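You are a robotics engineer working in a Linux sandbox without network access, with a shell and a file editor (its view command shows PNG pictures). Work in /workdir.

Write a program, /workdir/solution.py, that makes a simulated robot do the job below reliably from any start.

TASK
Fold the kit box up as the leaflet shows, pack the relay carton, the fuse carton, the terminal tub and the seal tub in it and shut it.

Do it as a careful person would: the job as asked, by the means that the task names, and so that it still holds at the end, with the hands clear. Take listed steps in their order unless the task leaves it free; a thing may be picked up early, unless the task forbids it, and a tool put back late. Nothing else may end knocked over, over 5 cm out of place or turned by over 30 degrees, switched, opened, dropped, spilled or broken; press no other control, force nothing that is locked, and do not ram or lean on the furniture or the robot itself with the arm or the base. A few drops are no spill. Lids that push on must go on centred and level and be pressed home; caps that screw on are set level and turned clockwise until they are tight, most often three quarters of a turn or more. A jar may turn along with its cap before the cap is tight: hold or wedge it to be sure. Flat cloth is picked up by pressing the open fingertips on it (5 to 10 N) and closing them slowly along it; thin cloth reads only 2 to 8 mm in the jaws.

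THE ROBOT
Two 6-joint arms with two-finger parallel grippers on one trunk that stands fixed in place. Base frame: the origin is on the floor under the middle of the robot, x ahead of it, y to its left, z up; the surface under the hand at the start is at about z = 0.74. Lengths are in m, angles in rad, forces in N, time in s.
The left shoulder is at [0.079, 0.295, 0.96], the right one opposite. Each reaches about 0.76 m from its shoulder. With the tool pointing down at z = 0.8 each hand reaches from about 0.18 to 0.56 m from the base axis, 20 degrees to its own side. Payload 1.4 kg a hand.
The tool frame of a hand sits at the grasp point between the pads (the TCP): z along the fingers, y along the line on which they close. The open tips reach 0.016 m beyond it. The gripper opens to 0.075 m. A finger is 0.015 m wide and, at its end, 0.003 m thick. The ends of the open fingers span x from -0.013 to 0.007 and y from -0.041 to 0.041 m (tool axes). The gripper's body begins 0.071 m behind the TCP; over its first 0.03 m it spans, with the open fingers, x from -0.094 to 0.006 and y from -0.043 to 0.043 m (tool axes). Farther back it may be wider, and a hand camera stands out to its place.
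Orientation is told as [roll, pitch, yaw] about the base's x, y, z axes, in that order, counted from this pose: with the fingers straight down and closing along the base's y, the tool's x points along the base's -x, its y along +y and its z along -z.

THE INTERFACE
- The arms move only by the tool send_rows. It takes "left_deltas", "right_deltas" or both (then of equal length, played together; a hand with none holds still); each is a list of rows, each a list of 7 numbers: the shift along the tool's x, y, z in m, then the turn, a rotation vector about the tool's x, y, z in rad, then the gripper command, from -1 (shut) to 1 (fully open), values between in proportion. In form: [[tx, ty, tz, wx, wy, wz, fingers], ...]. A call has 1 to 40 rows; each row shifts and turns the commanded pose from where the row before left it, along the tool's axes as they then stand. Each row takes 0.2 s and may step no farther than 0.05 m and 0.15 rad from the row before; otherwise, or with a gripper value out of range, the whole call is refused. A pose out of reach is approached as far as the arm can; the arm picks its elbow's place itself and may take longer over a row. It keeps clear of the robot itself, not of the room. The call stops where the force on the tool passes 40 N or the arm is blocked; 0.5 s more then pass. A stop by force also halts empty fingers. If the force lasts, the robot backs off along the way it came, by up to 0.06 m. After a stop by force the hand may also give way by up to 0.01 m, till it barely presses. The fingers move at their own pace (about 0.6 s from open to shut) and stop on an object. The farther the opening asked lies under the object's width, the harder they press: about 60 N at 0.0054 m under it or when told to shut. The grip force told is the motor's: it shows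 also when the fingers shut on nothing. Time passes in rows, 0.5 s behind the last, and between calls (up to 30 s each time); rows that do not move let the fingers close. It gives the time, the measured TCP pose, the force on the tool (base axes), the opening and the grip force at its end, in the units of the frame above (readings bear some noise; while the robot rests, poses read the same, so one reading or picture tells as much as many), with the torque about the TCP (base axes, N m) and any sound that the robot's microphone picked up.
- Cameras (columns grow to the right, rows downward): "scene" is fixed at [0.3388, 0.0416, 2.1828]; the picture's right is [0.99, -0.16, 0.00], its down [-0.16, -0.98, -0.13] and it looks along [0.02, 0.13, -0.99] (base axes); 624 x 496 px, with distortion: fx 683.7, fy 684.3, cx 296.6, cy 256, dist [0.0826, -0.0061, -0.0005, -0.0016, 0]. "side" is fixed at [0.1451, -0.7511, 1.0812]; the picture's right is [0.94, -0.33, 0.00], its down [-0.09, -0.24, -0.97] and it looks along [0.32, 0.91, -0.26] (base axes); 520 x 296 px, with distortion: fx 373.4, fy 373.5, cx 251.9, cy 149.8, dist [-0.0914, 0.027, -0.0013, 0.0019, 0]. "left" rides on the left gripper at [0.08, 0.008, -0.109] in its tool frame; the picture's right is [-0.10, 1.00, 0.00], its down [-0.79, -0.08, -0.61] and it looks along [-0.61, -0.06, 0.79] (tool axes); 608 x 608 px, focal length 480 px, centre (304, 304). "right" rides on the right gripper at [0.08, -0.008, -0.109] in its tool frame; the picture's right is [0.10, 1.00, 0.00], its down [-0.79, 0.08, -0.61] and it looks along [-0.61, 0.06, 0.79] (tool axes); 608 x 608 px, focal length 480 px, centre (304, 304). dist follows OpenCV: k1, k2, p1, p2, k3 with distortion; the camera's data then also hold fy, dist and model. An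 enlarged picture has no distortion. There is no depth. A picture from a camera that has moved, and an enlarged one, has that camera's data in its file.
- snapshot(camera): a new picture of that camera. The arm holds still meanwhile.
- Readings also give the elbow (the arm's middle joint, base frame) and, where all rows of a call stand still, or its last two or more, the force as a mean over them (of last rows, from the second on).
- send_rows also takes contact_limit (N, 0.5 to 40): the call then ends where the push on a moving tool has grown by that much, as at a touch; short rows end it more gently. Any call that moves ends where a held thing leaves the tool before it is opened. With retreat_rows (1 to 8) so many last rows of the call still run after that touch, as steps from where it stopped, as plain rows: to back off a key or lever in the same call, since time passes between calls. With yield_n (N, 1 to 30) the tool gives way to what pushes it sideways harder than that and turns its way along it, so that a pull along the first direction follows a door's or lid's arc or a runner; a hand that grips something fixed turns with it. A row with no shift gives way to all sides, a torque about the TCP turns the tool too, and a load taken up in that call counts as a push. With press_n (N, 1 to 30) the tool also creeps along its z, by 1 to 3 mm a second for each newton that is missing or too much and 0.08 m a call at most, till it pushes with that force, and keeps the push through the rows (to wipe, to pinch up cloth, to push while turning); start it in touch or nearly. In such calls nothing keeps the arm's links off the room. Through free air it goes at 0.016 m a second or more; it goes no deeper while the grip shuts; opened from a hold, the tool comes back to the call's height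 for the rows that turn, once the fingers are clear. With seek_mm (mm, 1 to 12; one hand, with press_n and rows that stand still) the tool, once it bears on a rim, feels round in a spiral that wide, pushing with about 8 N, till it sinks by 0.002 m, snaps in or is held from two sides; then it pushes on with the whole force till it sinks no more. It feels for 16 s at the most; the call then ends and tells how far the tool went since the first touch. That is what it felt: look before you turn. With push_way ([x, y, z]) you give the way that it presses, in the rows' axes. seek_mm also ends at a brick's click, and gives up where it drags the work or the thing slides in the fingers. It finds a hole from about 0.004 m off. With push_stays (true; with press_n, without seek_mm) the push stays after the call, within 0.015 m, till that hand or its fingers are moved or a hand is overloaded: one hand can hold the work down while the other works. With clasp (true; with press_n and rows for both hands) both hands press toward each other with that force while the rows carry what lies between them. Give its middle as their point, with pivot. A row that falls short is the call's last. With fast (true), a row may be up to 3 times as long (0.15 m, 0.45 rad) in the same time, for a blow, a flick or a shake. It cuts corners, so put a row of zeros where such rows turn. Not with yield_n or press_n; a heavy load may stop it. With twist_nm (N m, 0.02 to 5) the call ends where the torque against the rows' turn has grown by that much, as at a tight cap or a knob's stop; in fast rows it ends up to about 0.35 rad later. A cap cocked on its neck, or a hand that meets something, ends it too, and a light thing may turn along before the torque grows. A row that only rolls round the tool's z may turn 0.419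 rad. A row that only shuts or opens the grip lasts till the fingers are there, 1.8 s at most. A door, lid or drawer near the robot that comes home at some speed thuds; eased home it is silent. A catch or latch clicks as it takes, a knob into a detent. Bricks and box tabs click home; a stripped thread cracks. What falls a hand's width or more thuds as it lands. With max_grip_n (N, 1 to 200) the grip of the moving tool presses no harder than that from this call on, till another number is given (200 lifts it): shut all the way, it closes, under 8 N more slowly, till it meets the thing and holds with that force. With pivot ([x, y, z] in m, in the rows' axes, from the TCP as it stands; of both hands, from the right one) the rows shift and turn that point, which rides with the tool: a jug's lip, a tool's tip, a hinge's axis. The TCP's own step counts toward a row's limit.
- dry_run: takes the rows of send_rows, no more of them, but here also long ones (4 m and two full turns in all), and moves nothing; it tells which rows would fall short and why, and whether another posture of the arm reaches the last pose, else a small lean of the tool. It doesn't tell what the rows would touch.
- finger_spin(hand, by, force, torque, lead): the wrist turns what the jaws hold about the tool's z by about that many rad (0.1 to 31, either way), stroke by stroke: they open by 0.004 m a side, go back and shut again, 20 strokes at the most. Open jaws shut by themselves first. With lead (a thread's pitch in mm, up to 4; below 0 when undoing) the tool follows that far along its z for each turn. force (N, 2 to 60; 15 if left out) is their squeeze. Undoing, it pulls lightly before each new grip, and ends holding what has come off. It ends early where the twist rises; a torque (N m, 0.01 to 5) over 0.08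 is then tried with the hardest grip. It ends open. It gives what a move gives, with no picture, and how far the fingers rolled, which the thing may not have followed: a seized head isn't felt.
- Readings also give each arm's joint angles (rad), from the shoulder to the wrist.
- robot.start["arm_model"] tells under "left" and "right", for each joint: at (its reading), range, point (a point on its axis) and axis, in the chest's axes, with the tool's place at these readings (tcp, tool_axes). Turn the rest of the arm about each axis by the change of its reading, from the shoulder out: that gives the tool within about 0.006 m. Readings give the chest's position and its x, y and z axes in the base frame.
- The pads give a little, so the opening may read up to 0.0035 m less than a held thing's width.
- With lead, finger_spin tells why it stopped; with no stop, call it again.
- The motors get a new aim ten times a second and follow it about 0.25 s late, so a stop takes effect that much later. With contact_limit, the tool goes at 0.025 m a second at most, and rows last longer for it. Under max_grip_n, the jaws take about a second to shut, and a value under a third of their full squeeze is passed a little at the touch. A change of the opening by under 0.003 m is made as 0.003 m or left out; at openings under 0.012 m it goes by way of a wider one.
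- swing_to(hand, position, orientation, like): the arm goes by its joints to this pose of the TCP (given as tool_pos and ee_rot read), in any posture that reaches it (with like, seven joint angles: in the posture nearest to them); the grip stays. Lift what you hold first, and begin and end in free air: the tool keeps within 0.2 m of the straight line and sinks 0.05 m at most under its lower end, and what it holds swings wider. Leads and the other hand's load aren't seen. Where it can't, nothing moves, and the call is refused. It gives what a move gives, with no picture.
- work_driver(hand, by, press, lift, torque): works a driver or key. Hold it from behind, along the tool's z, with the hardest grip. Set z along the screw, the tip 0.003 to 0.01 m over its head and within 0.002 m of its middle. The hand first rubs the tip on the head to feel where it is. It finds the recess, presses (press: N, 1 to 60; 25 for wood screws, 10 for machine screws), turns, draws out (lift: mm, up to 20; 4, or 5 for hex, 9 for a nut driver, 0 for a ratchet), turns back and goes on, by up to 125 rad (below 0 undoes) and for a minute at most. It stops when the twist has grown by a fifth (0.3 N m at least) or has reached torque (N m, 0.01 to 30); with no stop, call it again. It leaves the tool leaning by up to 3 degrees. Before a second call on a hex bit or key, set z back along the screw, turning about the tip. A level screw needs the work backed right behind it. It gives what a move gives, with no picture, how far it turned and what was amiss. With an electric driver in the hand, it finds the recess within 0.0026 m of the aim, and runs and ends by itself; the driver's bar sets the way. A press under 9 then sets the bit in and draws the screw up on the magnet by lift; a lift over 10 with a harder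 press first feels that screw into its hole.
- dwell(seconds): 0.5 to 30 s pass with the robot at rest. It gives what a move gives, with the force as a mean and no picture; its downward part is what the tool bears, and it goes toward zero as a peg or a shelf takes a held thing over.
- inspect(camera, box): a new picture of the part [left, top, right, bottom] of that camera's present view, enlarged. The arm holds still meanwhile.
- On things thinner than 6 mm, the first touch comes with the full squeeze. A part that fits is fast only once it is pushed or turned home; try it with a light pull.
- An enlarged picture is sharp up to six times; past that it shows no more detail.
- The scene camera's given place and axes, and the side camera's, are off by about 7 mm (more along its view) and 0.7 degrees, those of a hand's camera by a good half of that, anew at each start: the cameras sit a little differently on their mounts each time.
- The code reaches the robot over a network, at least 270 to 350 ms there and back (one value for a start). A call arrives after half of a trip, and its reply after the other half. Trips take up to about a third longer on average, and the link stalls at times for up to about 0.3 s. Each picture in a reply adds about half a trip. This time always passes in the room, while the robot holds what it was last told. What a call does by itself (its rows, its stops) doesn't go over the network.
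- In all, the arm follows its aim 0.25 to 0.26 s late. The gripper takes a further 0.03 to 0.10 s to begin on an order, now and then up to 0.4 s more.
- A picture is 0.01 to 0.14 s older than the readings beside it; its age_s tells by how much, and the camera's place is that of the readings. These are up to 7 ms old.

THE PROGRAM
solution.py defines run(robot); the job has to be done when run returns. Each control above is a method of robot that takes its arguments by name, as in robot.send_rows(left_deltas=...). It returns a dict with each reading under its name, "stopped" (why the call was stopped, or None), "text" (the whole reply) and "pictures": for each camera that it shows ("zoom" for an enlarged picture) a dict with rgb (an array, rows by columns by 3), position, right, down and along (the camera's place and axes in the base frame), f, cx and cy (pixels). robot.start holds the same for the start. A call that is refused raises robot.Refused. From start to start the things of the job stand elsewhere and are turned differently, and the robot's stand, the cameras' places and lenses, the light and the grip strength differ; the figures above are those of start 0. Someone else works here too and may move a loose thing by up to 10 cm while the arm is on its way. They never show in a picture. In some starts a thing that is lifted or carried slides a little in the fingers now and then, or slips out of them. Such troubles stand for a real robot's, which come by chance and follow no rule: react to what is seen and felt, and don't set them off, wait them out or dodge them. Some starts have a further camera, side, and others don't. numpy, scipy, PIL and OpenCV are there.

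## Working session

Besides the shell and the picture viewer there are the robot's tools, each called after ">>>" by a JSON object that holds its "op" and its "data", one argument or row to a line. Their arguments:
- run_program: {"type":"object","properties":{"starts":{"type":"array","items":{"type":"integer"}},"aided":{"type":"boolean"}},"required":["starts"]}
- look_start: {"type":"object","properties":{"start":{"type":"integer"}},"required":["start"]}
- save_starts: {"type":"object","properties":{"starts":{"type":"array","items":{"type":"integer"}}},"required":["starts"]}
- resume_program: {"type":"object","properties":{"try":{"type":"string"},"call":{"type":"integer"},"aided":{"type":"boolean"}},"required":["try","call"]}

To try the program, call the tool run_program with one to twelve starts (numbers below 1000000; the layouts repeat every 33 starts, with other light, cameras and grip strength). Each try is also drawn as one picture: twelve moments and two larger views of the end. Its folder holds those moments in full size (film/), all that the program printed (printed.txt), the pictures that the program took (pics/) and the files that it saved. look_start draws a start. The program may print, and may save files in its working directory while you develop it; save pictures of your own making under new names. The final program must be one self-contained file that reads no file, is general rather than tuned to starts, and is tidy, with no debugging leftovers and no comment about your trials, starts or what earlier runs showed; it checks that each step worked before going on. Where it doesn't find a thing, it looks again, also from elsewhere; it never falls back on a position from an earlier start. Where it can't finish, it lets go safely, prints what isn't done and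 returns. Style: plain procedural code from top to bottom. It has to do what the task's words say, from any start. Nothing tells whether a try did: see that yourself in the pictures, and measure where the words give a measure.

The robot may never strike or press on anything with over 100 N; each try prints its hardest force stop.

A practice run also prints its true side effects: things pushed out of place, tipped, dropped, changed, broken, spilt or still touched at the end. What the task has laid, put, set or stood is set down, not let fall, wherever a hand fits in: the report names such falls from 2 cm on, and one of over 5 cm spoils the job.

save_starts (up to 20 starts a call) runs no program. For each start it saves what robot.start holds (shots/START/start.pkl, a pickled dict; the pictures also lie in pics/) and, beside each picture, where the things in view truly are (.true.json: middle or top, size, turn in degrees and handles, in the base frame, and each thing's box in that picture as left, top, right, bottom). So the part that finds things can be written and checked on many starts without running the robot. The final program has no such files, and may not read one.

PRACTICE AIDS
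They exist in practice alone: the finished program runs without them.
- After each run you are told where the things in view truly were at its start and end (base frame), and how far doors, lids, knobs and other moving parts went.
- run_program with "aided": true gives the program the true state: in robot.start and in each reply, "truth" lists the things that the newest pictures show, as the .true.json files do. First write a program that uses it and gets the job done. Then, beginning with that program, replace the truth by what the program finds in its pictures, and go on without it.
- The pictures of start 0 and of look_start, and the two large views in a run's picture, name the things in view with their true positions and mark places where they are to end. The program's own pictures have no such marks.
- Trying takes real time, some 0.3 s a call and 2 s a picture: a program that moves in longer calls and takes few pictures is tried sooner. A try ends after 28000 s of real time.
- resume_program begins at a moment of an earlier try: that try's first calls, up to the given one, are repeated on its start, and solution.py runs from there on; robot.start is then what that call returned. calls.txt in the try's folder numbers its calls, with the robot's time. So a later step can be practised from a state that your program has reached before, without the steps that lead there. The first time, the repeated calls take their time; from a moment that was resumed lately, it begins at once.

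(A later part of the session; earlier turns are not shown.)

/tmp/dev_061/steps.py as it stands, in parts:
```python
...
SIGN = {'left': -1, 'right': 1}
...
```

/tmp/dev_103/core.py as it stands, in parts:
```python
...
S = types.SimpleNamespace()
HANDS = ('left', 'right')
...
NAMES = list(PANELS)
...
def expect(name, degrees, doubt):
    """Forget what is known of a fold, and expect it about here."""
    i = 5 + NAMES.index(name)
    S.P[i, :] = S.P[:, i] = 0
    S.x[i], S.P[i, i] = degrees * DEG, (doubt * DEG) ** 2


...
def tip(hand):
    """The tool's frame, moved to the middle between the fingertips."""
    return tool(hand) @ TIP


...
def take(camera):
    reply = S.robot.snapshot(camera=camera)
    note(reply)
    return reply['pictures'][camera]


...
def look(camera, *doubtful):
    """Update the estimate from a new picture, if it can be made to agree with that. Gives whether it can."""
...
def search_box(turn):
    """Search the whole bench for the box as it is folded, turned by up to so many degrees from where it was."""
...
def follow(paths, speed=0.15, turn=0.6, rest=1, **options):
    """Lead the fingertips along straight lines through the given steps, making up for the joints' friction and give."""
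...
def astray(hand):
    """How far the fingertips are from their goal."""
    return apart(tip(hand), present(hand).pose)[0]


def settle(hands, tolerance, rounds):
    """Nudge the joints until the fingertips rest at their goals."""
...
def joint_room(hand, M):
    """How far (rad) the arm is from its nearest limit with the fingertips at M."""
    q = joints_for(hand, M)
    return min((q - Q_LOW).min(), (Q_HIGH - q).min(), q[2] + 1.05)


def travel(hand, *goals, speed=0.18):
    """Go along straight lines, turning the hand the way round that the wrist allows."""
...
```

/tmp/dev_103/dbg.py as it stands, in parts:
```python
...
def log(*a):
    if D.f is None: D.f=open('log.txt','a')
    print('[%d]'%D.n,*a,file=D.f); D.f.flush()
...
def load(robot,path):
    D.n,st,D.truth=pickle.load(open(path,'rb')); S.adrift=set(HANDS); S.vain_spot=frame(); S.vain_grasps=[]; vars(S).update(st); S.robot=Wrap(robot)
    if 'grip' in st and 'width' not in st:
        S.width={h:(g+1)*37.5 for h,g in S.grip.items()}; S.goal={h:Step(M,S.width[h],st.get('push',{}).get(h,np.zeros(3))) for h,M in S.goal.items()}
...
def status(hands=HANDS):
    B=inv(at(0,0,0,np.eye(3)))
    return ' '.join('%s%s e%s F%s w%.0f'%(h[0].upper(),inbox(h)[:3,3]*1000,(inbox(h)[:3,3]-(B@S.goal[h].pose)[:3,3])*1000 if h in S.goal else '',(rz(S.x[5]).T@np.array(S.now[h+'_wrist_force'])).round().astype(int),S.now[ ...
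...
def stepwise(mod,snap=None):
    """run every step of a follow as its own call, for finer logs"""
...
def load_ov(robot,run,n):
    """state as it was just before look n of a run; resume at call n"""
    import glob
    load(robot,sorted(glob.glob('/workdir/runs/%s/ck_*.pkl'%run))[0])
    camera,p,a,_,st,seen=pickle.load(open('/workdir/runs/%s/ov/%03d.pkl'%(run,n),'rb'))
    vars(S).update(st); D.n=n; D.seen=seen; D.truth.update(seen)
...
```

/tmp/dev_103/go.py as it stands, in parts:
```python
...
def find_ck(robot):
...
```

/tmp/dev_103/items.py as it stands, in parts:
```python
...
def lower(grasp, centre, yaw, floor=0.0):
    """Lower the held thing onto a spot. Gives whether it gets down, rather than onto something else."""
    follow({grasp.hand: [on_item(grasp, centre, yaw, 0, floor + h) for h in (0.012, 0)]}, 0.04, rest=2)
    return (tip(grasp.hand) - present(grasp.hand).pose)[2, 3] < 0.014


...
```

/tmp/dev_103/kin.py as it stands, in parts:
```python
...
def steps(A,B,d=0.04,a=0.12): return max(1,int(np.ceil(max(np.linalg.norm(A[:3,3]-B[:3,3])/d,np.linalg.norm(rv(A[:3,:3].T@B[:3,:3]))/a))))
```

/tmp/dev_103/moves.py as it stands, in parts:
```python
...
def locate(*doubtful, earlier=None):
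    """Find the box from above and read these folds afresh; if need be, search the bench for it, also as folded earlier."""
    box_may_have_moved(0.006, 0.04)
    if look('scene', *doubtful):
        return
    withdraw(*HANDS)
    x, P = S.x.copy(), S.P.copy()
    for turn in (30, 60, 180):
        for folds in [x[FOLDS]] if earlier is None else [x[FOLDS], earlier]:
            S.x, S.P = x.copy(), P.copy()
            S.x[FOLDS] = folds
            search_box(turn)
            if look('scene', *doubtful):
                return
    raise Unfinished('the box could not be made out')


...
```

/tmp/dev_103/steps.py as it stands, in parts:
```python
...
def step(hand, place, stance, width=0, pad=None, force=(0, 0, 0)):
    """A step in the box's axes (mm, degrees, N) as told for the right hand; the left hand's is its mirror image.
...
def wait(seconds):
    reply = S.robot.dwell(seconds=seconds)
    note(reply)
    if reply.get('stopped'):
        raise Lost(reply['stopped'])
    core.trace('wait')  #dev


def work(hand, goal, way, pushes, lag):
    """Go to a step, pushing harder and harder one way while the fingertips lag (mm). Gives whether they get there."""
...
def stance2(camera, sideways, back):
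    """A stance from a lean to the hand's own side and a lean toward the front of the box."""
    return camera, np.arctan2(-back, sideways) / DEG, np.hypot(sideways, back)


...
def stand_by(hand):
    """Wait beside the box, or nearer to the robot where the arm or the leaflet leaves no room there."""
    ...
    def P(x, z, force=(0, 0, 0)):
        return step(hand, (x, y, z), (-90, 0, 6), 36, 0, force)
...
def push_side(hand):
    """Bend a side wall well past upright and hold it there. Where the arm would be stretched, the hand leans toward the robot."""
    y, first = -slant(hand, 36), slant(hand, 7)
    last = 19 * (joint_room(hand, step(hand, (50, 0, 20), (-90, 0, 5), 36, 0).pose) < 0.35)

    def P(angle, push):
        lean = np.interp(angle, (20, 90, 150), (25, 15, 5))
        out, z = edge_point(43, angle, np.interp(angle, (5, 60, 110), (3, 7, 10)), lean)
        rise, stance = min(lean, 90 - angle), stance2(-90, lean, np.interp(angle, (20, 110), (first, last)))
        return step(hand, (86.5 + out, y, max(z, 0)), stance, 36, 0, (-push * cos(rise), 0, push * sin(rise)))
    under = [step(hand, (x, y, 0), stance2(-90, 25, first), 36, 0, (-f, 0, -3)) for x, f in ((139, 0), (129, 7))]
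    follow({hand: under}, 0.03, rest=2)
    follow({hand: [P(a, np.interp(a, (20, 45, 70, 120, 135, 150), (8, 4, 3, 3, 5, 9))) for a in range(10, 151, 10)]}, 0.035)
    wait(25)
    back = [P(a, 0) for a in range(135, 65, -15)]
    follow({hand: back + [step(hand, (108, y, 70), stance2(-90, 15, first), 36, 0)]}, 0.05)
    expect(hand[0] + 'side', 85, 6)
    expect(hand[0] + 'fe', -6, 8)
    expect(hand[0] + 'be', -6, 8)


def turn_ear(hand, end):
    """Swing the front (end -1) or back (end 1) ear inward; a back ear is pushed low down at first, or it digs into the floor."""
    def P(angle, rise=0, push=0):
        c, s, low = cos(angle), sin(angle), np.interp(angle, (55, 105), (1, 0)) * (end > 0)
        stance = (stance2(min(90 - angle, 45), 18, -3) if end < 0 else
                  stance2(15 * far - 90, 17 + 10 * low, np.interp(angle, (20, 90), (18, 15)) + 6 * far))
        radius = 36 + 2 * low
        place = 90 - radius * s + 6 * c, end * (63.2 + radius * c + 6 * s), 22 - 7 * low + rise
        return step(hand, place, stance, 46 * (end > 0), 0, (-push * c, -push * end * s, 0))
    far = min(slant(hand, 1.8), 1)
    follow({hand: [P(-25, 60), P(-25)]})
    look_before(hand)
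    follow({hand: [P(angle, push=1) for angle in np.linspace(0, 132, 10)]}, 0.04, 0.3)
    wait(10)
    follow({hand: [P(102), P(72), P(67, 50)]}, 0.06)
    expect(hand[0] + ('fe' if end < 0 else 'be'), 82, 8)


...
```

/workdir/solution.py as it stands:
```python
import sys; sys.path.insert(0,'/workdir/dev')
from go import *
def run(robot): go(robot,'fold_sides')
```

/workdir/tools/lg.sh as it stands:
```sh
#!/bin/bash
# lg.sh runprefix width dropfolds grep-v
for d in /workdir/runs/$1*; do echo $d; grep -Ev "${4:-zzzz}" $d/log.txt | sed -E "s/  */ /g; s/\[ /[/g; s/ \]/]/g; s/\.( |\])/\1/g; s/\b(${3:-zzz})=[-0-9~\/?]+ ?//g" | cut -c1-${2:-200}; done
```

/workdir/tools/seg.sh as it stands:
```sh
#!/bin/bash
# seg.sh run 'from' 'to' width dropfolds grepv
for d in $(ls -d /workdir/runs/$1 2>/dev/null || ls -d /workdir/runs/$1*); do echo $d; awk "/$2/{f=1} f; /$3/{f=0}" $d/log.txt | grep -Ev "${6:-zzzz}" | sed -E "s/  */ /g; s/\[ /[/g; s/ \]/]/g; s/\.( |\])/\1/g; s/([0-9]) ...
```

```bash
cd /workdir && cp dev/sol_103.txt solution.py; for s in 417 450 483 516; do tools/seg.sh 105_start$s 'BEGIN raising the left' 'BEGIN turning the left' 190 'rside|rfe|rbe' 'lift_hand|travel|TEXT' | grep -v hold_floor | head -14; done
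```

```text
/workdir/runs/105_start417
[169] BEGIN raising the left wall | (383 -139 742 y-104 t0) t332 real 366
[171] look right True fit 0.89 n623 r5 c0 [-0 0 -0] box [379 -142] -104 (383 -139 742 y-104 t0) 
[173] prise_side L[-118 -18 11] e[1 -2 0] F[-1 0 1] w36 | (383 -139 741 y-104 t0)
[174] look left True fit 0.87 n366 r6 c0 [-0 0 0] box [379 -142] -104 (383 -139 741 y-104 t0) 
[175] prise_side L[-105 -16 3] e[5 -0 1] F[-16 -5 5] w37 | (383 -139 741 y-104 t0)
[176] prise_side L[-123 -19 9] e[1 -3 -1] F[0 0 1] w36 | lside=2 (383 -139 741 y-104 t0)
[177] look left True fit 0.88 n332 r5 c0 [-0 0 0] box [379 -142] -104 (383 -139 741 y-104 t0) lside=3/2 
[178] prise_side L[-105 -18 3] e[5 -2 2] F[-15 -4 4] w37 | lside=1 (383 -139 741 y-104 t0)
[179] prise_side L[-123 -18 9] e[0 -2 -1] F[1 3 1] w36 | lside=12 (383 -139 741 y-104 t0)
[180] look left True fit 0.84 n311 r6 c0 [-0 -1 -0] box [379 -142] -104 (383 -139 741 y-104 t0) lside=11/12 
[181] push_side L[-105 -14 10] e[6 -1 2] F[-7 -2 3] w36 | lside=14 (383 -139 741 y-104 t0)
[182] push_side L[-66 -19 5] e[-25 -6 -15] F[-11 -2 6] w36 | lside=90 (383 -139 741 y-104 t0)
[183] wait | lside=90 (382 -140 741 y-104 t0) t393 real 491
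/workdir/runs/105_start450
[159] BEGIN raising the left wall | (381 -140 742 y-103 t0) t329 real 376
[161] look right True fit 0.89 n530 r5 c0 [0 -0 -0] box [378 -138] -103 (381 -140 742 y-103 t0) 
[163] prise_side L[-119 -14 12] e[-0 -3 1] F[0 1 2] w36 | (381 -140 741 y-103 t0)
[164] look left True fit 0.86 n385 r6 c0 [0 -0 0] box [378 -138] -103 (381 -140 741 y-103 t0) 
[165] prise_side L[-104 -14 3] e[6 -2 1] F[-15 -4 5] w37 | (381 -140 741 y-103 t0)
[166] prise_side L[-124 -13 12] e[-0 -1 1] F[-1 0 0] w36 | lside=4 (381 -140 741 y-104 t0)
[167] look left True fit 0.87 n372 r5 c0 [-0 -0 -0] box [378 -138] -103 (381 -140 741 y-104 t0) lside=4/4
[168] prise_side L[-104 -12 4] e[7 -0 2] F[-17 -5 5] w37 | lside=4 (380 -141 741 y-104 t0)
[169] prise_side L[-121 -14 12] e[2 -2 1] F[-1 1 2] w36 | lside=30 (380 -141 741 y-104 t0)
[170] look left True fit 0.84 n347 r5 c0 [-1 0 0] box [378 -138] -103 (380 -141 741 y-104 t0) lside=32/30
[171] push_side L[-86 -10 11] e[25 -1 4] F[-3 -3 3] w36 | lside=45 (380 -141 741 y-104 t0)
[172] push_side L[-66 -18 4] e[-25 -8 -15] F[-9 -1 5] w36 | lside=90 (380 -141 741 y-104 t0)
[173] wait | lside=90 (380 -141 741 y-104 t0) t391 real 512
/workdir/runs/105_start483
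[212] BEGIN raising the left wall | (386 -150 742 y-104 t0) t407 real 490
[214] look right True fit 0.89 n586 r5 c0 [-0 0 -0] box [377 -153] -103 (386 -150 742 y-104 t0) 
[216] prise_side L[-118 -25 11] e[0 -1 1] F[0 1 1] w36 | (386 -150 741 y-104 t0)
[217] look left True fit 0.88 n358 r6 c0 [-0 0 0] box [377 -153] -103 (386 -150 741 y-104 t0) 
[218] prise_side L[-105 -26 3] e[5 -2 1] F[-14 -2 5] w37 | (386 -150 741 y-104 t0)
[219] prise_side L[-125 -26 10] e[-1 -3 -0] F[-2 -4 1] w36 | lside=8 (386 -151 741 y-104 t0)
[220] look left True fit 0.83 n320 r5 c0 [0 -0 0] box [377 -153] -103 (386 -151 741 y-104 t0) lside=8/8
[221] push_side L[-108 -20 10] e[4 -1 2] F[-9 -5 5] w36 | lside=7 (386 -151 741 y-104 t0)
[222] push_side L[-66 -27 5] e[-25 -8 -15] F[-10 -2 6] w36 | lside=90 (386 -151 741 y-104 t0)
[223] wait | lside=90 (385 -151 741 y-104 t0) t459 real 585
[224] push_side L[-92 -19 74] e[-1 0 -0] F[-2 -6 -1] w36 | lside=51 (385 -152 741 y-104 t0)
[229] look scene True fit 0.90 n631 r20 c0 box [376 -154] -103 (385 -152 742 y-104 t0) lside=51/51
[229] BEGIN raising the left wall | lside=51 (385 -152 742 y-104 t0) t470 real 603
/workdir/runs/105_start516
[159] BEGIN raising the left wall | (393 -135 742 y-102 t0) t334 real 382
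[161] look right True fit 0.94 n538 r5 c0 [0 0 -0] box [382 -130] -102 (393 -135 742 y-102 t0) 
[163] prise_side L[-118 -7 12] e[1 0 1] F[-1 1 1] w36 | (393 -135 741 y-102 t0)
[164] look left True fit 0.92 n348 r7 c0 [-0 -0 0] box [382 -131] -102 (393 -135 741 y-102 t0) 
[165] prise_side L[-105 -9 3] e[6 -1 1] F[-12 -1 5] w37 | (393 -135 741 y-102 t0)
[166] prise_side L[-125 -9 10] e[-1 -1 -0] F[0 0 1] w36 | lside=6 (393 -135 741 y-102 t0)
[167] look left True fit 0.90 n325 r6 c0 [0 -1 0] box [382 -131] -102 (393 -135 741 y-102 t0) lside=5/6 
[168] prise_side L[-103 -10 3] e[7 -2 1] F[-15 -6 4] w37 | lside=5 (393 -135 741 y-102 t0)
[169] prise_side L[-124 -6 15] e[0 1 4] F[0 0 2] w36 | lside=36 (393 -136 741 y-102 t0)
[170] look left True fit 0.91 n314 r6 c0 [-0 -0 -0] box [382 -131] -102 (393 -136 741 y-102 t0) lside=34/36 
[171] push_side L[-84 -10 13] e[28 -3 5] F[-2 -2 2] w36 | lside=49 (393 -136 741 y-102 t0)
[172] push_side L[-45 -9 23] e[-5 -2 2] F[-6 -2 9] w36 | lside=137 lfe=-4 lbe=-4 (393 -136 741 y-102 t0)
[173] wait | lside=140 lfe=-12 lbe=-12 (393 -136 741 y-102 t0) t395 real 491
```

```bash
cd /workdir && python - <<'E'
import glob,re
rows=[]
for d in sorted(glob.glob('runs/*_start*')):
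    r=int(d.split('/')[1][:3])
    if r<92: continue
    try: L=open(d+'/log.txt').read().split('\n')
    except: continue
    for i,l in enumerate(L):
        if re.match(r'\[\d+\] wait',l) and 'push_side' in L[i-1]:
            p=re.sub(r' +',' ',L[i-1]); m=re.search(r'push_side ([LR])\[ ?(\S+) (\S+) (\S+) ?\] e\[ ?(\S+) (\S+) (\S+) ?\]',p)
            h=m.group(1).lower(); a=re.search(h+r'side=(\d+)',p); a0=re.search(h+r'side=(\d+)',L[i-2]); b=re.search(r'\((\d+) (-?\d+) \d+ y(-?\d+)',p)
            x,y=int(b.group(1)),int(b.group(2)); far=((x-60)**2+(y-(300 if h=='l' else -300))**2)**.5
            rows.append((h,round(far),d[5:],int(d.split('start')[1])%33,a0 and a0.group(1),a and a.group(1),m.groups()[4:]))
rows.sort()
print(len(rows))
for r in rows:
    if (r[0]=='l' and r[1]>505) or r[5] is None or int(r[5])<128: print(*r)
import numpy as np
for h in 'lr':
    e=np.array([[float(v) for v in r[6]]+[float(r[5])] for r in rows if r[0]==h and r[1]<=505 and r[5]]); print(h,len(e),e.mean(0).round(1),e.std(0).round(1),e.min(0))
E
```

```text
Traceback (most recent call last):
  File "<stdin>", line 11, in <module>
AttributeError: 'NoneType' object has no attribute 'group'
```

```bash
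cd /workdir && cat > tools/pushstat.py <<'E'
import glob,re,sys
import numpy as np
rows=[]
for d in sorted(glob.glob('runs/*_start*')):
    r=int(d.split('/')[1][:3])
    if r<int(sys.argv[1]): continue
    try: L=open(d+'/log.txt').read().split('\n')
    except: continue
    for i,l in enumerate(L):
        if re.match(r'\[\d+\] wait',l) and 'push_side' in L[i-1]:
            p=L[i-1]; m=re.search(r'push_side ([LR])\[([^\]]*)\] e\[([^\]]*)\]',p)
            h=m.group(1).lower(); a=re.search(h+r'side=(\d+)',p); a0=re.search(h+r'side=(\d+)',L[i-2]); b=re.search(r'\((\d+) (-?\d+) \d+ y(-?\d+)',p); aw=re.search(h+r'side=(\d+)',l)
            if not b: continue
            x,y=int(b.group(1)),int(b.group(2)); far=((x-60)**2+(y-(300 if h=='l' else -300))**2)**.5
            rows.append((h,round(far),d[5:].replace('_start','/'),int(d.split('start')[1])%33,a0 and a0.group(1),a and a.group(1),aw and aw.group(1),[round(float(v)) for v in m.group(3).split()]))
rows.sort(key=lambda r:r[:3])
print(len(rows))
for r in rows:
    if r[1]>int(sys.argv[2]) or r[5] is None or int(r[5])<128: print(*r)
for h in 'lr':
    e=np.array([r[7]+[float(r[5])] for r in rows if r[0]==h and r[1]<=int(sys.argv[2]) and r[5]])
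    if len(e): print(h,len(e),e.mean(0).round(1),e.std(0).round(1),e.min(0))
E
python tools/pushstat.py 92 505
```

```text
Traceback (most recent call last):
  File "/workdir/tools/pushstat.py", line 12, in <module>
    h=m.group(1).lower(); a=re.search(h+r'side=(\d+)',p); a0=re.search(h+r'side=(\d+)',L[i-2]); b=re.search(r'\((\d+) (-?\d+) \d+ y(-?\d+)',p); aw=re.search(h+r'side=(\d+)',l)
      ^^^^^^^
AttributeError: 'NoneType' object has no attribute 'group'
```

```bash
cd /workdir && sed -i "s/^            h=m.group(1).lower();/            if not m: continue\n            h=m.group(1).lower();/" tools/pushstat.py && python tools/pushstat.py 92 505
```

```text
87
l 508 102/310 13 27 137 140 [-8, 0, 0]
l 510 093/133 1 45 138 143 [0, 0, 4]
l 510 096/240 9 6 138 141 [-6, 2, 2]
l 511 093/141 9 25 136 138 [-11, 0, -2]
l 514 093/143 11 14 136 139 [-10, 2, -1]
l 522 093/137 5 10 138 142 [-5, 1, 3]
l 522 093/147 15 6 138 142 [-5, 1, 3]
l 524 093/160 28 44 138 141 [-7, 0, 2]
l 529 093/162 30 9 139 143 [-4, 2, 4]
l 532 095/228 30 49 137 141 [-7, -2, 2]
l 534 093/136 4 52 138 142 [-4, -2, 4]
l 534 102/324 27 9 138 142 [-5, 1, 3]
l 535 093/159 27 8 138 143 [-3, 0, 4]
l 537 095/225 27 53 137 141 [-6, 0, 1]
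l 538 095/235 4 52 138 143 [-5, -2, 2]
l 538 102/327 30 49 138 142 [-6, -3, 3]
l 541 095/220 22 51 138 142 [-5, -2, 3]
l 541 102/319 22 18 136 138 [-11, 2, -2]
l 542 102/301 4 47 138 143 [-5, -1, 4]
l 543 093/153 21 45 136 139 [-7, -2, 2]
l 545 105/417 21 14 90 90 [-25, -6, -16]
l 545 105/417 21 90 138 142 [-3, 2, 4]
l 545 105/450 21 45 90 90 [-26, -8, -16]
l 545 105/450 21 83 138 141 [-4, 0, 3]
l 546 093/154 22 6 139 145 [-2, 1, 6]
l 549 105/516 21 49 137 140 [-5, -3, 2]
l 552 102/318 21 12 90 90 [-25, -6, -15]
l 552 102/318 21 90 138 143 [-1, 0, 6]
l 556 105/483 21 7 90 90 [-26, -8, -16]
l 557 105/483 21 85 138 142 [-3, 0, 5]
l 589 102/311 14 4 19 19 [-64, -8, -12]
l 590 102/311 14 10 138 143 [-5, -3, 3]
l 598 102/344 14 6 139 145 [0, -5, 8]
l 602 099/179 14 None None None [14, -19, -12]
l 602 099/179 14 None None None [14, -17, -12]
l 602 100/179 14 24 90 90 [-27, -4, -16]
l 602 101/179 14 52 139 145 [-1, -1, 7]
l 603 099/179 14 None None None [13, -18, -12]
l 603 100/179 14 92 140 145 [2, 2, 9]
l 8 [ -2.5   0.    4.1 139.1] [1.9 1.9 1.5 0.8] [ -5.  -3.   2. 138.]
r 40 [ 3.500e+00 -1.000e-01  2.700e+00  1.391e+02] [1.7 1.6 1.4 0.9] [  1.  -4.   0. 137.]
```

```bash
cd /workdir && cat > solution.py <<'E'
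import sys; sys.path.insert(0,'/workdir/dev')
from go import *
import steps
def run(robot):
    load_ov(robot,'105_start417',180)
    look('left','lside')
    stepwise(steps)
    def stop(s): raise SystemExit
    steps.wait=stop
    try: steps.push_side('left')
    except SystemExit: pass
    log(S.q['left'],joint_room('left',tip('left')))
E
```

```text
(no output)
```

>>> {"op": "resume_program", "data": {
  "try": "105_start417",
  "call": 180,
  "aided": true
}}

```text
start 417: the program ran to its end; ended at 385 s after 18 calls; force stops 0; side effects: kit box is still touched; kit box left side is still touched; picture: runs/106_start417/film.png
truly, at the start (base frame, m): kit box middle [0.379, -0.038, 0.741], turned -118.0 degrees; relay carton middle [0.502, 0.129, 0.755], turned 65.0 degrees; kit box inside top [0.381, -0.039, 0.743], turned -118.0 degrees; fuse carton middle [0.385, 0.182, 0.75], turned 23.0 degrees; terminal tub middle [0.269, -0.25, 0.753], turned -143.0 degrees; seal tub middle [0.399, -0.343, 0.751], turned -73.0 degrees; kit box right side middle [0.329, -0.134, 0.741], turned to 0.0 degrees (shut 90.0, open 0.0); kit box right back ear middle [0.407, -0.174, 0.741], turned to 0.0 degrees (shut 90.0, open 0.0); kit box inner wall middle [0.257, 0.026, 0.741], turned to 0.0 degrees (shut 90.0, open 0.0); kit box wall top middle [0.279, 0.015, 0.741], turned to -0.0 degrees (shut 90.0, open 0.0); kit box front wall middle [0.301, 0.003, 0.741], turned to -0.0 degrees (shut 90.0, open 0.0); kit box left front ear middle [0.349, 0.1, 0.741], turned to -0.0 degrees (shut 90.0, open 0.0); kit box right front ear middle [0.249, -0.092, 0.741], turned to -0.0 degrees (shut 90.0, open 0.0); kit box right lid wing middle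 [0.488, -0.205, 0.741], turned to 0.0 degrees (shut 90.0, open 0.0); kit box left side middle [0.43, 0.058, 0.741], turned to 0.0 degrees (shut 90.0, open 0.0); kit box back wall middle [0.458, -0.079, 0.741], turned to -0.0 degrees (shut 90.0, open 0.0)
truly, at the end (base frame, m): kit box middle [0.383, -0.14, 0.741], turned -104.0 degrees; relay carton middle [0.491, 0.256, 0.755], turned 51.0 degrees; kit box inside top [0.384, -0.14, 0.743], turned -104.0 degrees; fuse carton middle [0.405, 0.245, 0.75], turned -9.0 degrees; terminal tub middle [0.394, -0.42, 0.753], turned -69.0 degrees; seal tub middle [0.359, -0.491, 0.751], turned -18.0 degrees; kit box left side middle [0.404, -0.056, 0.763], turned to 89.9 degrees (shut 90.0, open 0.0); kit box right side middle [0.361, -0.226, 0.763], turned to 84.7 degrees (shut 90.0, open 0.0); kit box left front ear middle [0.316, -0.034, 0.763], turned to 0.0 degrees (shut 90.0, open 0.0); kit box front wall middle [0.297, -0.118, 0.742], turned to 0.0 degrees (shut 90.0, open 0.0); kit box right front ear middle [0.273, -0.206, 0.763], turned to -5.7 degrees (shut 90.0, open 0.0); kit box back wall middle [0.468, -0.161, 0.741], turned to 0.0 degrees (shut 90.0, open 0.0); kit box right back ear middle [0.445, -0.249, 0.763], turned to -5.6 degrees (shut 90.0, open 0.0); kit box left back ear middle [0.489, -0.077, 0.763], turned to 0.0 degrees (shut 90.0, open 0.0); kit box wall top middle [0.273, -0.112, 0.742], turned to -0.0 degrees (shut 90.0, open 0.0); kit box inner wall middle [0.249, -0.106, 0.742], turned to -0.0 degrees (shut 90.0, open 0.0)
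truly, parts that move: kit box right side turns from 90 (shut) to 0 (open) degrees: 0 at the start, 0 to 142.2 on the way, 84.7 at the end; kit box right back ear turns from 90 (shut) to 0 (open) degrees: 0 at the start, -17.4 to 0 on the way, -5.6 at the end; kit box inner wall turns from 90 (shut) to 0 (open) degrees: 0 at the start, 0 to 0 on the way, -0 at the end; kit box wall top turns from 90 (shut) to 0 (open) degrees: -0 at the start, -0 to -0 on the way, -0 at the end; kit box front wall turns from 90 (shut) to 0 (open) degrees: -0 at the start, -0 to -0 on the way, 0 at the end; kit box left front ear turns from 90 (shut) to 0 (open) degrees: -0 at the start, -0 to -0 on the way, 0 at the end; kit box right front ear turns from 90 (shut) to 0 (open) degrees: -0 at the start, -17.4 to 0.1 on the way, -5.7 at the end; kit box right lid wing turns from 90 (shut) to 0 (open) degrees: 0 at the start, 0 to 0 on the way, 0 at the end
```

```bash
cd /workdir && cp dev/sol_103.txt solution.py; tools/lg.sh 106 130 'rside|rfe|rbe' TEXT | sed -E 's/\([0-9 y t-]+\)//'
```

```text
/workdir/runs/106_start417
[181] look left True fit 0.84 n315 r6 c0 [-0.1 -1.2 -0.8] box [379.3 -142.9] -104.0  lside=11/12 
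[182] push_side 0 L[-124.9 -18.8 9.3] e[-2.2 -5.8 1.7] F[2 3 3] w35 | lside=9 
[183] push_side 1 L[-106.2 -14.1 9.8] e[6.4 -1.1 2.2] F[-8 -2 3] w36 | lside=13 
[184] push_side 0 L[-99.8 -11.7 20.2] e[11.5 1.2 8.2] F[-7 -1 -3] w36 | lside=30 
[185] push_side 1 L[-95 -12.1 28] e[14.3 0.8 9.3] F[-5 -1 -2] w36 | lside=42 
[186] push_side 2 L[-88 -12.5 34] e[18 0.5 9.5] F[-1 4 -1] w36 | lside=56 
[187] push_side 3 L[-88.4 -12.4 32.4] e[13.3 0.8 2.8] F[0 5 -3] w36 | lside=56 
[188] push_side 4 L[-87.6 -12.1 31.9] e[8.6 1.1 -2] F[0 6 -4] w36 | lside=57 
[189] push_side 5 L[-85 -11.9 32.7] e[5 1.4 -4.6] F[-1 4 -4] w36 | lside=62 
[190] push_side 6 L[-81.1 -11.5 33.8] e[2 1.8 -5.8] F[0 6 -4] w36 | lside=68 
[191] push_side 7 L[-77 -11.8 34.6] e[-0.2 1.5 -6] F[-1 6 -4] w36 | lside=74 
[192] push_side 8 L[-74.6 -11.5 33.8] e[-4 1.9 -6.5] F[-1 7 -2] w36 | lside=77 
[193] push_side 9 L[-72.8 -11.4 31.9] e[-8.2 2 -7.1] F[-2 5 -1] w36 | lside=79 
[194] push_side 10 L[-70.6 -12 30] e[-11.6 1.4 -6.6] F[-5 1 3] w36 | lside=82 
[195] push_side 11 L[-68.8 -11.7 29.4] e[-15.3 1.6 -4.5] F[-8 -1 2] w36 | lside=85 
[196] push_side 12 L[-66.1 -12.3 25.7] e[-17.5 0.9 -4.6] F[-9 -3 3] w36 | lside=90 
[197] push_side 13 L[-66 -15.1 14.9] e[-21.7 -2 -11] F[-7 -1 4] w36 | lside=88 
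[198] push_side 14 L[-65 -19.3 5.3] e[-24.2 -6.3 -15.6] F[-11 -3 6] w36 | lside=90 
[198] [-0.9 0.9 -0.2 -1 -0.2 -0.7] 0.8528133723585823
```

```bash
cd /workdir && python - <<'E'
s=open('dev/steps.py').read()
old=s[s.index("    follow({hand: [P(a, np.interp(a, (20, 45, 70, 120, 135, 150)"):s.index("def turn_ear(hand, end):")]
new='''    follow({hand: [P(a, np.interp(a, (20, 45, 70), (8, 4, 3))) for a in range(10, 101, 10)]}, 0.035)
    work(hand, P(110, 3), [-SIGN[hand], 0, 0], range(6), 5)
    follow({hand: [P(135, 5), P(150, 9)]}, 0.035)
    bent_over = astray(hand) < 0.02
    wait(25 if bent_over else 1)
    back = [P(a, 0) for a in range(135, 65, -15)]
    follow({hand: back + [step(hand, (108, y, 70), stance2(-90, 15, first), 36, 0)]}, 0.05)
    expect(hand[0] + 'side', 85 if bent_over else 45, 6)
    expect(hand[0] + 'fe', -6, 8)
    expect(hand[0] + 'be', -6, 8)
    look(hand, hand[0] + 'side')


'''
s=s.replace(old,new); open('dev/steps.py','w').write(s)
s=open('dev/moves.py').read()
s=s.replace("    for turn in (30, 60, 180):\n","    for turn, names in ((30, doubtful), (60, doubtful), (180, doubtful), (30, NAMES[1:])):\n").replace("""            search_box(turn)
            if look('scene', *doubtful):""","""            search_box(turn)
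            if look('scene', *names):""")
open('dev/moves.py','w').write(s)
E
cat > solution.py <<'E'
import sys; sys.path.insert(0,'/workdir/dev')
from go import *
import steps
def run(robot):
    load_ov(robot,'105_start417',180)
    look('left','lside')
    steps.push_side('left')
    for h in HANDS: steps.stand_by(h)
    main.locate('lside')
E
```

```text
(no output)
```

>>> {"op": "resume_program", "data": {
  "try": "105_start417",
  "call": 180,
  "aided": true
}}

```text
start 417: the program ran to its end; ended at 414 s after 16 calls; force stops 0; side effects: none; picture: runs/107_start417/film.png
truly, at the start (base frame, m): kit box middle [0.379, -0.038, 0.741], turned -118.0 degrees; relay carton middle [0.502, 0.129, 0.755], turned 65.0 degrees; kit box inside top [0.381, -0.039, 0.743], turned -118.0 degrees; fuse carton middle [0.385, 0.182, 0.75], turned 23.0 degrees; terminal tub middle [0.269, -0.25, 0.753], turned -143.0 degrees; seal tub middle [0.399, -0.343, 0.751], turned -73.0 degrees; kit box right side middle [0.329, -0.134, 0.741], turned to 0.0 degrees (shut 90.0, open 0.0); kit box right back ear middle [0.407, -0.174, 0.741], turned to 0.0 degrees (shut 90.0, open 0.0); kit box inner wall middle [0.257, 0.026, 0.741], turned to 0.0 degrees (shut 90.0, open 0.0); kit box wall top middle [0.279, 0.015, 0.741], turned to -0.0 degrees (shut 90.0, open 0.0); kit box front wall middle [0.301, 0.003, 0.741], turned to -0.0 degrees (shut 90.0, open 0.0); kit box left front ear middle [0.349, 0.1, 0.741], turned to -0.0 degrees (shut 90.0, open 0.0); kit box right front ear middle [0.249, -0.092, 0.741], turned to -0.0 degrees (shut 90.0, open 0.0); kit box right lid wing middle [0.488, -0.205, 0.741], turned to 0.0 degrees (shut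 90.0, open 0.0); kit box left side middle [0.43, 0.058, 0.741], turned to 0.0 degrees (shut 90.0, open 0.0); kit box back wall middle [0.458, -0.079, 0.741], turned to -0.0 degrees (shut 90.0, open 0.0)
truly, at the end (base frame, m): kit box middle [0.382, -0.14, 0.742], turned -104.0 degrees; relay carton middle [0.491, 0.256, 0.755], turned 51.0 degrees; kit box inside top [0.384, -0.14, 0.743], turned -104.0 degrees; fuse carton middle [0.405, 0.245, 0.75], turned -9.0 degrees; terminal tub middle [0.394, -0.42, 0.753], turned -69.0 degrees; kit box right side middle [0.361, -0.226, 0.763], turned to 84.7 degrees (shut 90.0, open 0.0); kit box left side middle [0.404, -0.053, 0.763], turned to 83.3 degrees (shut 90.0, open 0.0); kit box right back ear middle [0.445, -0.249, 0.763], turned to -5.6 degrees (shut 90.0, open 0.0); kit box right front ear middle [0.273, -0.206, 0.763], turned to -5.7 degrees (shut 90.0, open 0.0); kit box left front ear middle [0.316, -0.031, 0.763], turned to -1.0 degrees (shut 90.0, open 0.0); kit box left back ear middle [0.489, -0.074, 0.763], turned to -1.0 degrees (shut 90.0, open 0.0); kit box right lid wing middle [0.527, -0.277, 0.742], turned to 0.0 degrees (shut 90.0, open 0.0); kit box left lid wing middle [0.575, -0.087, 0.742], turned to 0.0 degrees (shut 90.0, open 0.0); kit box front wall middle [0.297, -0.118, 0.742], turned to 0.0 degrees (shut 90.0, open 0.0); kit box back wall middle [0.468, -0.161, 0.742], turned to 0.0 degrees (shut 90.0, open 0.0); kit box wall top middle [0.273, -0.112, 0.742], turned to -0.0 degrees (shut 90.0, open 0.0)
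truly, parts that move: kit box right side turns from 90 (shut) to 0 (open) degrees: 0 at the start, 0 to 84.7 on the way, 84.7 at the end; kit box right back ear turns from 90 (shut) to 0 (open) degrees: 0 at the start, -5.6 to 0 on the way, -5.6 at the end; kit box inner wall turns from 90 (shut) to 0 (open) degrees: 0 at the start, 0 to 0 on the way, -0 at the end; kit box wall top turns from 90 (shut) to 0 (open) degrees: -0 at the start, -0 to -0 on the way, -0 at the end; kit box front wall turns from 90 (shut) to 0 (open) degrees: -0 at the start, -0 to -0 on the way, 0 at the end; kit box left front ear turns from 90 (shut) to 0 (open) degrees: -0 at the start, -11.5 to -0 on the way, -1 at the end; kit box right front ear turns from 90 (shut) to 0 (open) degrees: -0 at the start, -5.7 to -0 on the way, -5.7 at the end; kit box right lid wing turns from 90 (shut) to 0 (open) degrees: 0 at the start, 0 to 0 on the way, 0 at the end
```

```bash
cd /workdir && cp dev/sol_103.txt solution.py; tools/lg.sh 107 150 'rside|rfe|rbe' 'TEXT|lift_hand|travel' | sed -E 's/\([0-9 y t-]+\)//'; ls runs/107*/ov
```

```text
/workdir/runs/107_start417
[181] look left True fit 0.84 n317 r6 c0 [-0.1 -1.2 -0.8] box [379.3 -142.9] -104.0  lside=11/12 
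[182] push_side L[-106.1 -14.8 10.1] e[6.6 -1.8 2.5] F[-8 -4 4] w36 | lside=13 
[183] push_side L[-74 -11.4 31.8] e[-9.4 2 -7.2] F[-2 5 -1] w36 | lside=79 
[184] work L[-71 -12.1 30.3] e[-12 1.3 -6.3] F[-4 2 2] w36 | lside=83 
[185] work L[-69.2 -11.6 30.7] e[-10.3 1.8 -5.9] F[-6 1 0] w36 | lside=86 
[186] work L[-66.2 -11.6 31.5] e[-7.2 1.8 -5.1] F[-3 2 0] w36 | lside=93 
[187] work L[-61.3 -11.3 32.5] e[-2.3 2.1 -4.1] F[-6 0 -1] w36 | lside=106 
[188] push_side L[-47.2 -13.5 22] e[-6.5 -0.4 1.1] F[-7 -1 8] w36 | lside=137 lfe=-4 lbe=-4 
[189] wait | lside=140 lfe=-12 lbe=-12  t401 real 65
[190] push_side L[-91 -12.8 74.8] e[-0.4 0.1 0.1] F[-2 -4 1] w36 | lside=83 lfe=-1 lbe=-1 
[191] look left True fit 0.89 n418 r5 c0 [-1.3 0.4 0.7] box [379.2 -142.9] -104.0  lside=86/83 lfe=-6/-1 
[196] look scene True fit 0.90 n490 r18 c0 box [378.8 -143.7] -104.1  lside=85/83 
181.jpg
181.pkl
191.jpg
191.pkl
196.jpg
196.pkl
```

```bash
cd /workdir; sed -n '/^def lock_front/,/^def raise_lid/p' dev/steps.py | head -62; for s in 300 315; do tools/seg.sh 102_start$s 'roll_front' 'STAGE close_front' 140 'rside|lside|rfe|lfe|rbe|lbe' 'TEXT .*(left the|^$)|lift_hand|travel|look|hold_floor' | sed -E 's/\([0-9 y t-]+\)//; s/ e\[[^]]*\]//g' | tail -n +5; grep STAGE runs/102_start$s/log.txt | grep -oE "(top|inner)=[0-9]+" | tr '\n' ' '; done
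```

```text
def lock_front(hand):
    """Squeeze the inner wall to the front wall, then ease the grip while the other hand presses the tabs home."""
    def about(z, back, width=0):
        return step(hand, (30, -60 - (z > 20) * 3, z), stance2(0, 30, back), width)

    def on_top(z, push=0):
        return step(other, (52, -62, z), stance2(-80, 36, 0), force=(0, 0, -push))
    other = OTHER[hand]
    for k in range(3):
        set_grip(hand, 0, max_grip_n=200)
        for back in (3, 6, 9, 12):
            follow({hand: [about(17, back)]}, 0.03, 0.2, rest=2)
            if S.now[hand + '_gripper_width'] < 0.0115:
                break
        if S.now[hand + '_gripper_width'] < 0.006:
            break
        follow({hand: [about(17, 0)]}, 0.03, 0.2)
        if k == 0:
            follow({other: [step(other, (x, 14, z), BESIDE_ROLL) for x, z in ((33, 3), (56, 60))] + [on_top(62), on_top(56)]}, 0.1)
            settle([other], 0.0015, 2)
        for squeeze in (16, 10, 6):
            follow({other: [on_top(47), on_top(47, 6)]}, 0.03)
            follow({hand: [about(17, 0)]}, rest=4, max_grip_n=squeeze)
            follow({other: [on_top(46, 20)]}, rest=5)
            if 'click' in S.heard:
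                break
        follow({other: [on_top(47), on_top(57)]})
        if 'click' in S.heard:
            break
        set_grip(hand, 20)
    if S.width[other] == 0 and reached(other)[2] > 30:
        follow({other: [step(other, (90, -62, 85), stance2(-80, 36, 0))]})
    return 'click' in S.heard


def fold_front(hand='left'):
    S.heard = ''
    hold_floor(OTHER[hand], 33, 14, 20, BESIDE_ROLL)
    folds = {'front': 45}
    if (straddle_front if fold('top') + fold('inner') > 85 else roll_front)(hand):
        folds = {'front': 52, 'top': 54, 'inner': max(fold('inner'), 4)}
        if fold_down(hand):
            folds = {'front': 90, 'top': 84, 'inner': 95} if lock_front(hand) else {'front': 52, 'top': 52, 'inner': 56}
    M, width, _ = present(hand)
    follow({hand: [Step(M, width), Step(M, max(width, 36)), Step(shifted(M, rz(S.x[5]) @ [0, -0.015, 0.05]), max(width, 36))]},
           0.06, max_grip_n=200)
    for name, degrees in folds.items():
        expect(name, degrees, 2 if 'click' in S.heard else 6)
    for name in ('rside', 'lside', 'rfe', 'lfe') * ('click' in S.heard):
        expect(name, 90, 1.5)


def raise_lid(place):
[253] roll_front L[-24 -60 29] F[-1 0 6] w47 | front=86 top=95 inner=18 
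[254] work L[-24 -59 29] F[2 3 5] w47 | front=86 top=95 inner=18 
[255] work L[-27 -47 34] F[0 -4 2] w39 | front=89 top=93 inner=12 
[256] work L[-28 -46 28] F[-1 -3 6] w39 | front=91 top=98 inner=18 
[257] work L[-28 -46 26] F[-1 -5 7] w37 | front=91 top=98 inner=24 
[258] STOPPED stopped in row 2 (left hand): the held thing left the tool; the commanded pose is now the measured one
[259] work L[-28 -48 24] F[-2 -7 7] w31 | front=91 top=98 inner=35 
[260] STOPPED stopped in row 2 (left hand): the held thing left the tool; the commanded pose is now the measured one
[261] work L[-28 -53 23] F[-1 -2 7] w22 | front=91 top=98 inner=51 
[262] work L[-29 -53 21] F[0 0 8] w24 | front=91 top=98 inner=51 
[263] work L[-28 -53 22] F[1 -1 3] w20 | front=90 top=96 inner=59 
[264] work L[-28 -54 22] F[1 0 4] w20 | front=90 top=96 inner=59 
[265] work L[-29 -54 21] F[2 0 6] w20 | front=90 top=96 inner=59 
[267] lock_front L[-27 -59 22] F[0 1 4] w16 | front=88 top=85 inner=79 
[268] lock_front L[-27 -60 22] F[-1 0 3] w12 | front=89 top=74 inner=96 
[269] lock_front L[-26 -61 22] F[1 5 3] w11 | front=89 top=70 inner=104 
[270] lock_front L[-26 -62 22] F[-1 -5 4] w8 | front=90 top=71 inner=110 
[271] lock_front R[56 -61 48] F[1 1 3] w0 | front=90 top=71 inner=109 
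[273] settle R[53 -63 52] F[0 2 -2] w0 | front=90 top=71 inner=109 
[274] lock_front R[55 -63 46] F[1 -2 13] w0 | front=90 top=71 inner=109 
[275] lock_front L[-26 -61 22] F[0 -3 5] w9 | front=90 top=71 inner=109 
[276] TEXT ['heard: click, click']
[276] lock_front R[57 -65 40] F[1 -2 26] w0 | front=90 top=80 inner=100 
[277] lock_front R[56 -62 48] F[0 1 -2] w0 | front=90 top=81 inner=100 
[278] lock_front R[92 -60 77] F[0 2 -2] w0 | front=90 top=81 inner=100 
[279] fold_front L[-30 -71 66] F[0 2 -2] w36 | front=89 top=80 inner=98 
[286] STAGE close_front | front=89 top=80 inner=98 
top=80 inner=98 top=80 inner=98 top=80 inner=98 top=80 inner=98 top=80 inner=99 [333] roll_front L[-27 -57 42] F[1 -1 16] w47 | front=93 top=57 inner=31 
[334] work L[-27 -58 40] F[-1 0 14] w47 | front=92 top=59 inner=31 
[335] work L[-29 -50 41] F[-3 -8 9] w39 | front=92 top=63 inner=30 
[336] work L[-29 -51 41] F[-2 -9 17] w39 | front=92 top=63 inner=31 
[337] work L[-29 -51 40] F[0 -7 18] w39 | front=92 top=63 inner=33 
[338] work L[-29 -51 38] F[-2 -8 19] w39 | front=92 top=63 inner=35 
[339] work L[-30 -51 37] F[1 -5 21] w39 | front=92 top=63 inner=38 
[340] work L[-30 -52 35] F[0 -6 22] w39 | front=92 top=62 inner=42 
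[341] work L[-28 -48 35] F[-3 -9 12] w37 | front=91 top=60 inner=50 
[342] work L[-29 -48 34] F[1 -5 16] w37 | front=91 top=61 inner=52 
[343] work L[-42 -50 5] F[2 -1 4] w36 | front=87 top=89 inner=54 
[344] work L[-41 -52 6] F[-1 -8 -1] w30 | front=88 top=89 inner=63 
[345] STOPPED stopped in row 3 (left hand): the held thing left the tool; the commanded pose is now the measured one
[346] work L[-41 -54 5] F[2 4 -1] w24 | front=90 top=87 inner=73 
[347] STOPPED stopped in row 3 (left hand): the held thing left the tool; the commanded pose is now the measured one
[348] work L[-42 -57 7] F[-1 -3 -4] w19 | front=89 top=72 inner=96 
[350] lock_front L[-40 -63 7] F[1 5 -5] w9 | front=90 top=70 inner=110 
[351] lock_front L[-40 -63 7] F[-2 -5 -3] w8 | front=90 top=72 inner=109 
[352] lock_front R[51 -56 47] F[1 3 3] w0 | front=90 top=72 inner=108 
[354] settle R[56 -73 51] F[1 0 -1] w0 | front=90 top=72 inner=108 
[355] lock_front R[55 -66 45] F[1 -1 12] w0 | front=90 top=72 inner=108 
[356] lock_front L[-40 -63 8] F[-2 -4 -1] w8 | front=90 top=72 inner=108 
[357] lock_front R[56 -68 41] F[1 -2 28] w0 | front=90 top=72 inner=108 
[358] lock_front R[55 -66 46] F[0 0 10] w0 | front=90 top=72 inner=108 
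[359] lock_front L[-40 -63 8] F[-1 -2 -1] w8 | front=90 top=72 inner=108 
[360] lock_front R[57 -68 41] F[0 -3 28] w0 | front=90 top=72 inner=108 
[361] lock_front R[55 -66 46] F[1 1 10] w0 | front=90 top=72 inner=108 
[362] lock_front L[-40 -63 8] F[-1 0 -1] w8 | front=90 top=72 inner=108 
[363] lock_front R[57 -69 41] F[1 0 26] w0 | front=90 top=72 inner=108 
[364] lock_front R[56 -63 48] F[0 -1 -2] w0 | front=90 top=72 inner=108 
[367] lock_front L[-35 -60 11] F[2 4 -2] w8 | front=90 top=72 inner=109 
[368] lock_front L[-36 -60 11] F[0 -2 -1] w8 | front=90 top=72 inner=109 
[369] lock_front R[56 -62 45] F[1 -1 13] w0 | front=90 top=72 inner=109 
[370] lock_front L[-37 -59 11] F[-2 -4 0] w9 | front=90 top=72 inner=108 
[371] lock_front R[57 -65 40] F[1 -1 26] w0 | front=90 top=78 inner=102 
[372] lock_front R[55 -62 45] F[1 -1 8] w0 | front=90 top=79 inner=102 
[373] lock_front L[-37 -60 10] F[-3 -3 0] w9 | front=90 top=79 inner=102 
[374] TEXT ['heard: click, click']
[374] lock_front R[57 -65 40] F[-1 -1 27] w0 | front=90 top=80 inner=100 
[375] lock_front R[55 -62 46] F[1 -2 -2] w0 | front=90 top=80 inner=100 
[376] lock_front R[92 -62 74] F[0 0 -1] w0 | front=90 top=80 inner=100 
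[377] fold_front L[-29 -71 65] F[1 2 -2] w36 | front=89 top=79 inner=100 
[384] STAGE close_front | front=89 top=79 inner=100 
top=79 inner=100 top=79 inner=100 top=79 inner=100 top=79 inner=100 top=78 inner=101 
```

```bash
cd /workdir && grep CHECKPOINT runs/102_start300/log.txt runs/102_start315/log.txt | grep close_front; cat > solution.py <<'E'
import sys; sys.path.insert(0,'/workdir/dev')
from go import *
import steps
from steps import *
def run(robot):
    p,name=find_ck(robot); load(robot,p)
    h='right'
    def T(y,z,f=0,back=0): return step(h,(30,y,z),stance2(-90,12,back),force=(0,0,-f))
    steps.travel(h,T(-60,90),T(-60,60))
    look(h)
    for y,f,secs in ((-60,10,1),(-60,20,1),(-60,28,1),(-58,28,1),(-58,28,20)):
        follow({h:[T(y,53)]},0.05); settle([h],0.001,3)
        follow({h:[T(y,47),T(y,46,f)]},0.03,rest=3); wait(secs); take('scene'); log('PRESSED',y,f,status([h]))
        follow({h:[T(y,47),T(y,58)]},0.03,rest=3); wait(3); take('scene'); log('FREE',status([h]))
    wait(30); take('scene'); log('LATER',status([h]))
E
```

```text
runs/102_start300/log.txt:[286] CHECKPOINT close_front call 286 clock 666.7 real 1272
runs/102_start315/log.txt:[384] CHECKPOINT close_front call 384 clock 862.6 real 1604
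```

>>> {"op": "resume_program", "data": {
  "try": "102_start315",
  "call": 384,
  "aided": true
}}

```text
start 315: the program ran to its end; ended at 1002 s after 53 calls; force stops 0; side effects: none; picture: runs/108_start315/film.png
truly, at the start (base frame, m): kit box middle [0.511, -0.034, 0.741], turned 72.0 degrees; relay carton middle [0.543, 0.194, 0.755], turned 133.0 degrees; kit box inside top [0.51, -0.033, 0.743], turned 72.0 degrees; fuse carton middle [0.495, 0.266, 0.75], turned -152.0 degrees; terminal tub middle [0.584, -0.355, 0.753], turned -117.0 degrees; seal tub middle [0.489, -0.255, 0.751], turned -57.0 degrees; kit box right lid wing middle [0.376, 0.113, 0.741], turned to 0.0 degrees (shut 90.0, open 0.0); kit box lid flap middle [0.274, 0.043, 0.741], turned to -0.0 degrees (shut 90.0, open 0.0); kit box lid middle [0.348, 0.019, 0.741], turned to -0.0 degrees (shut 90.0, open 0.0); kit box left lid wing middle [0.316, -0.073, 0.741], turned to 0.0 degrees (shut 90.0, open 0.0); kit box right back ear middle [0.461, 0.096, 0.741], turned to 0.0 degrees (shut 90.0, open 0.0); kit box left back ear middle [0.395, -0.109, 0.741], turned to 0.0 degrees (shut 90.0, open 0.0); kit box back wall middle [0.427, -0.007, 0.741], turned to -0.0 degrees (shut 90.0, open 0.0); kit box left side middle [0.478, -0.137, 0.741], turned to 0.0 degrees (shut 90.0, open 0.0); kit box right side middle [0.545, 0.069, 0.741], turned to 0.0 degrees (shut 90.0, open 0.0); kit box left front ear middle [0.564, -0.164, 0.741], turned to -0.0 degrees (shut 90.0, open 0.0)
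truly, at the end (base frame, m): kit box middle [0.446, -0.028, 0.742], turned -90.0 degrees; relay carton middle [0.393, 0.419, 0.755], turned -160.0 degrees; kit box inside top [0.448, -0.028, 0.743], turned -90.0 degrees; fuse carton middle [0.356, 0.491, 0.75], turned -147.0 degrees; terminal tub middle [0.455, -0.455, 0.753], turned -107.0 degrees; seal tub middle [0.434, -0.384, 0.751], turned 15.0 degrees; kit box wall top middle [0.382, -0.028, 0.784], turned to 93.2 degrees (shut 90.0, open 0.0); kit box right front ear middle [0.382, -0.088, 0.763], turned to 89.5 degrees (shut 90.0, open 0.0); kit box inner wall middle [0.386, -0.028, 0.763], turned to 85.8 degrees (shut 90.0, open 0.0); kit box front wall middle [0.379, -0.028, 0.763], turned to 89.3 degrees (shut 90.0, open 0.0); kit box right side middle [0.446, -0.115, 0.763], turned to 89.5 degrees (shut 90.0, open 0.0); kit box left front ear middle [0.383, 0.031, 0.763], turned to 89.5 degrees (shut 90.0, open 0.0); kit box left side middle [0.446, 0.058, 0.763], turned to 89.5 degrees (shut 90.0, open 0.0); kit box right back ear middle [0.509, -0.091, 0.763], turned to 89.9 degrees (shut 90.0, open 0.0); kit box left back ear middle [0.509, 0.034, 0.763], turned to 90.2 degrees (shut 90.0, open 0.0); kit box back wall middle [0.534, -0.028, 0.742], turned to -0.0 degrees (shut 90.0, open 0.0)
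truly, parts that move: kit box right lid wing turns from 90 (shut) to 0 (open) degrees: 0 at the start, 0 to 0.3 on the way, 0.3 at the end; kit box lid flap turns from 90 (shut) to 0 (open) degrees: -0 at the start, -0 to -0 on the way, -0 at the end; kit box lid turns from 90 (shut) to 0 (open) degrees: -0 at the start, -0 to 2.2 on the way, 1.4 at the end; kit box left lid wing turns from 90 (shut) to 0 (open) degrees: 0 at the start, 0 to 0.2 on the way, 0.2 at the end; kit box right back ear turns from 90 (shut) to 0 (open) degrees: 0 at the start, -22.8 to 155.6 on the way, 89.9 at the end; kit box left back ear turns from 90 (shut) to 0 (open) degrees: 0 at the start, -18.2 to 154.6 on the way, 90.2 at the end; kit box back wall turns from 90 (shut) to 0 (open) degrees: -0 at the start, -0.4 to 1.4 on the way, -0 at the end; kit box left side turns from 90 (shut) to 0 (open) degrees: 0 at the start, 0 to 142.5 on the way, 89.5 at the end
```

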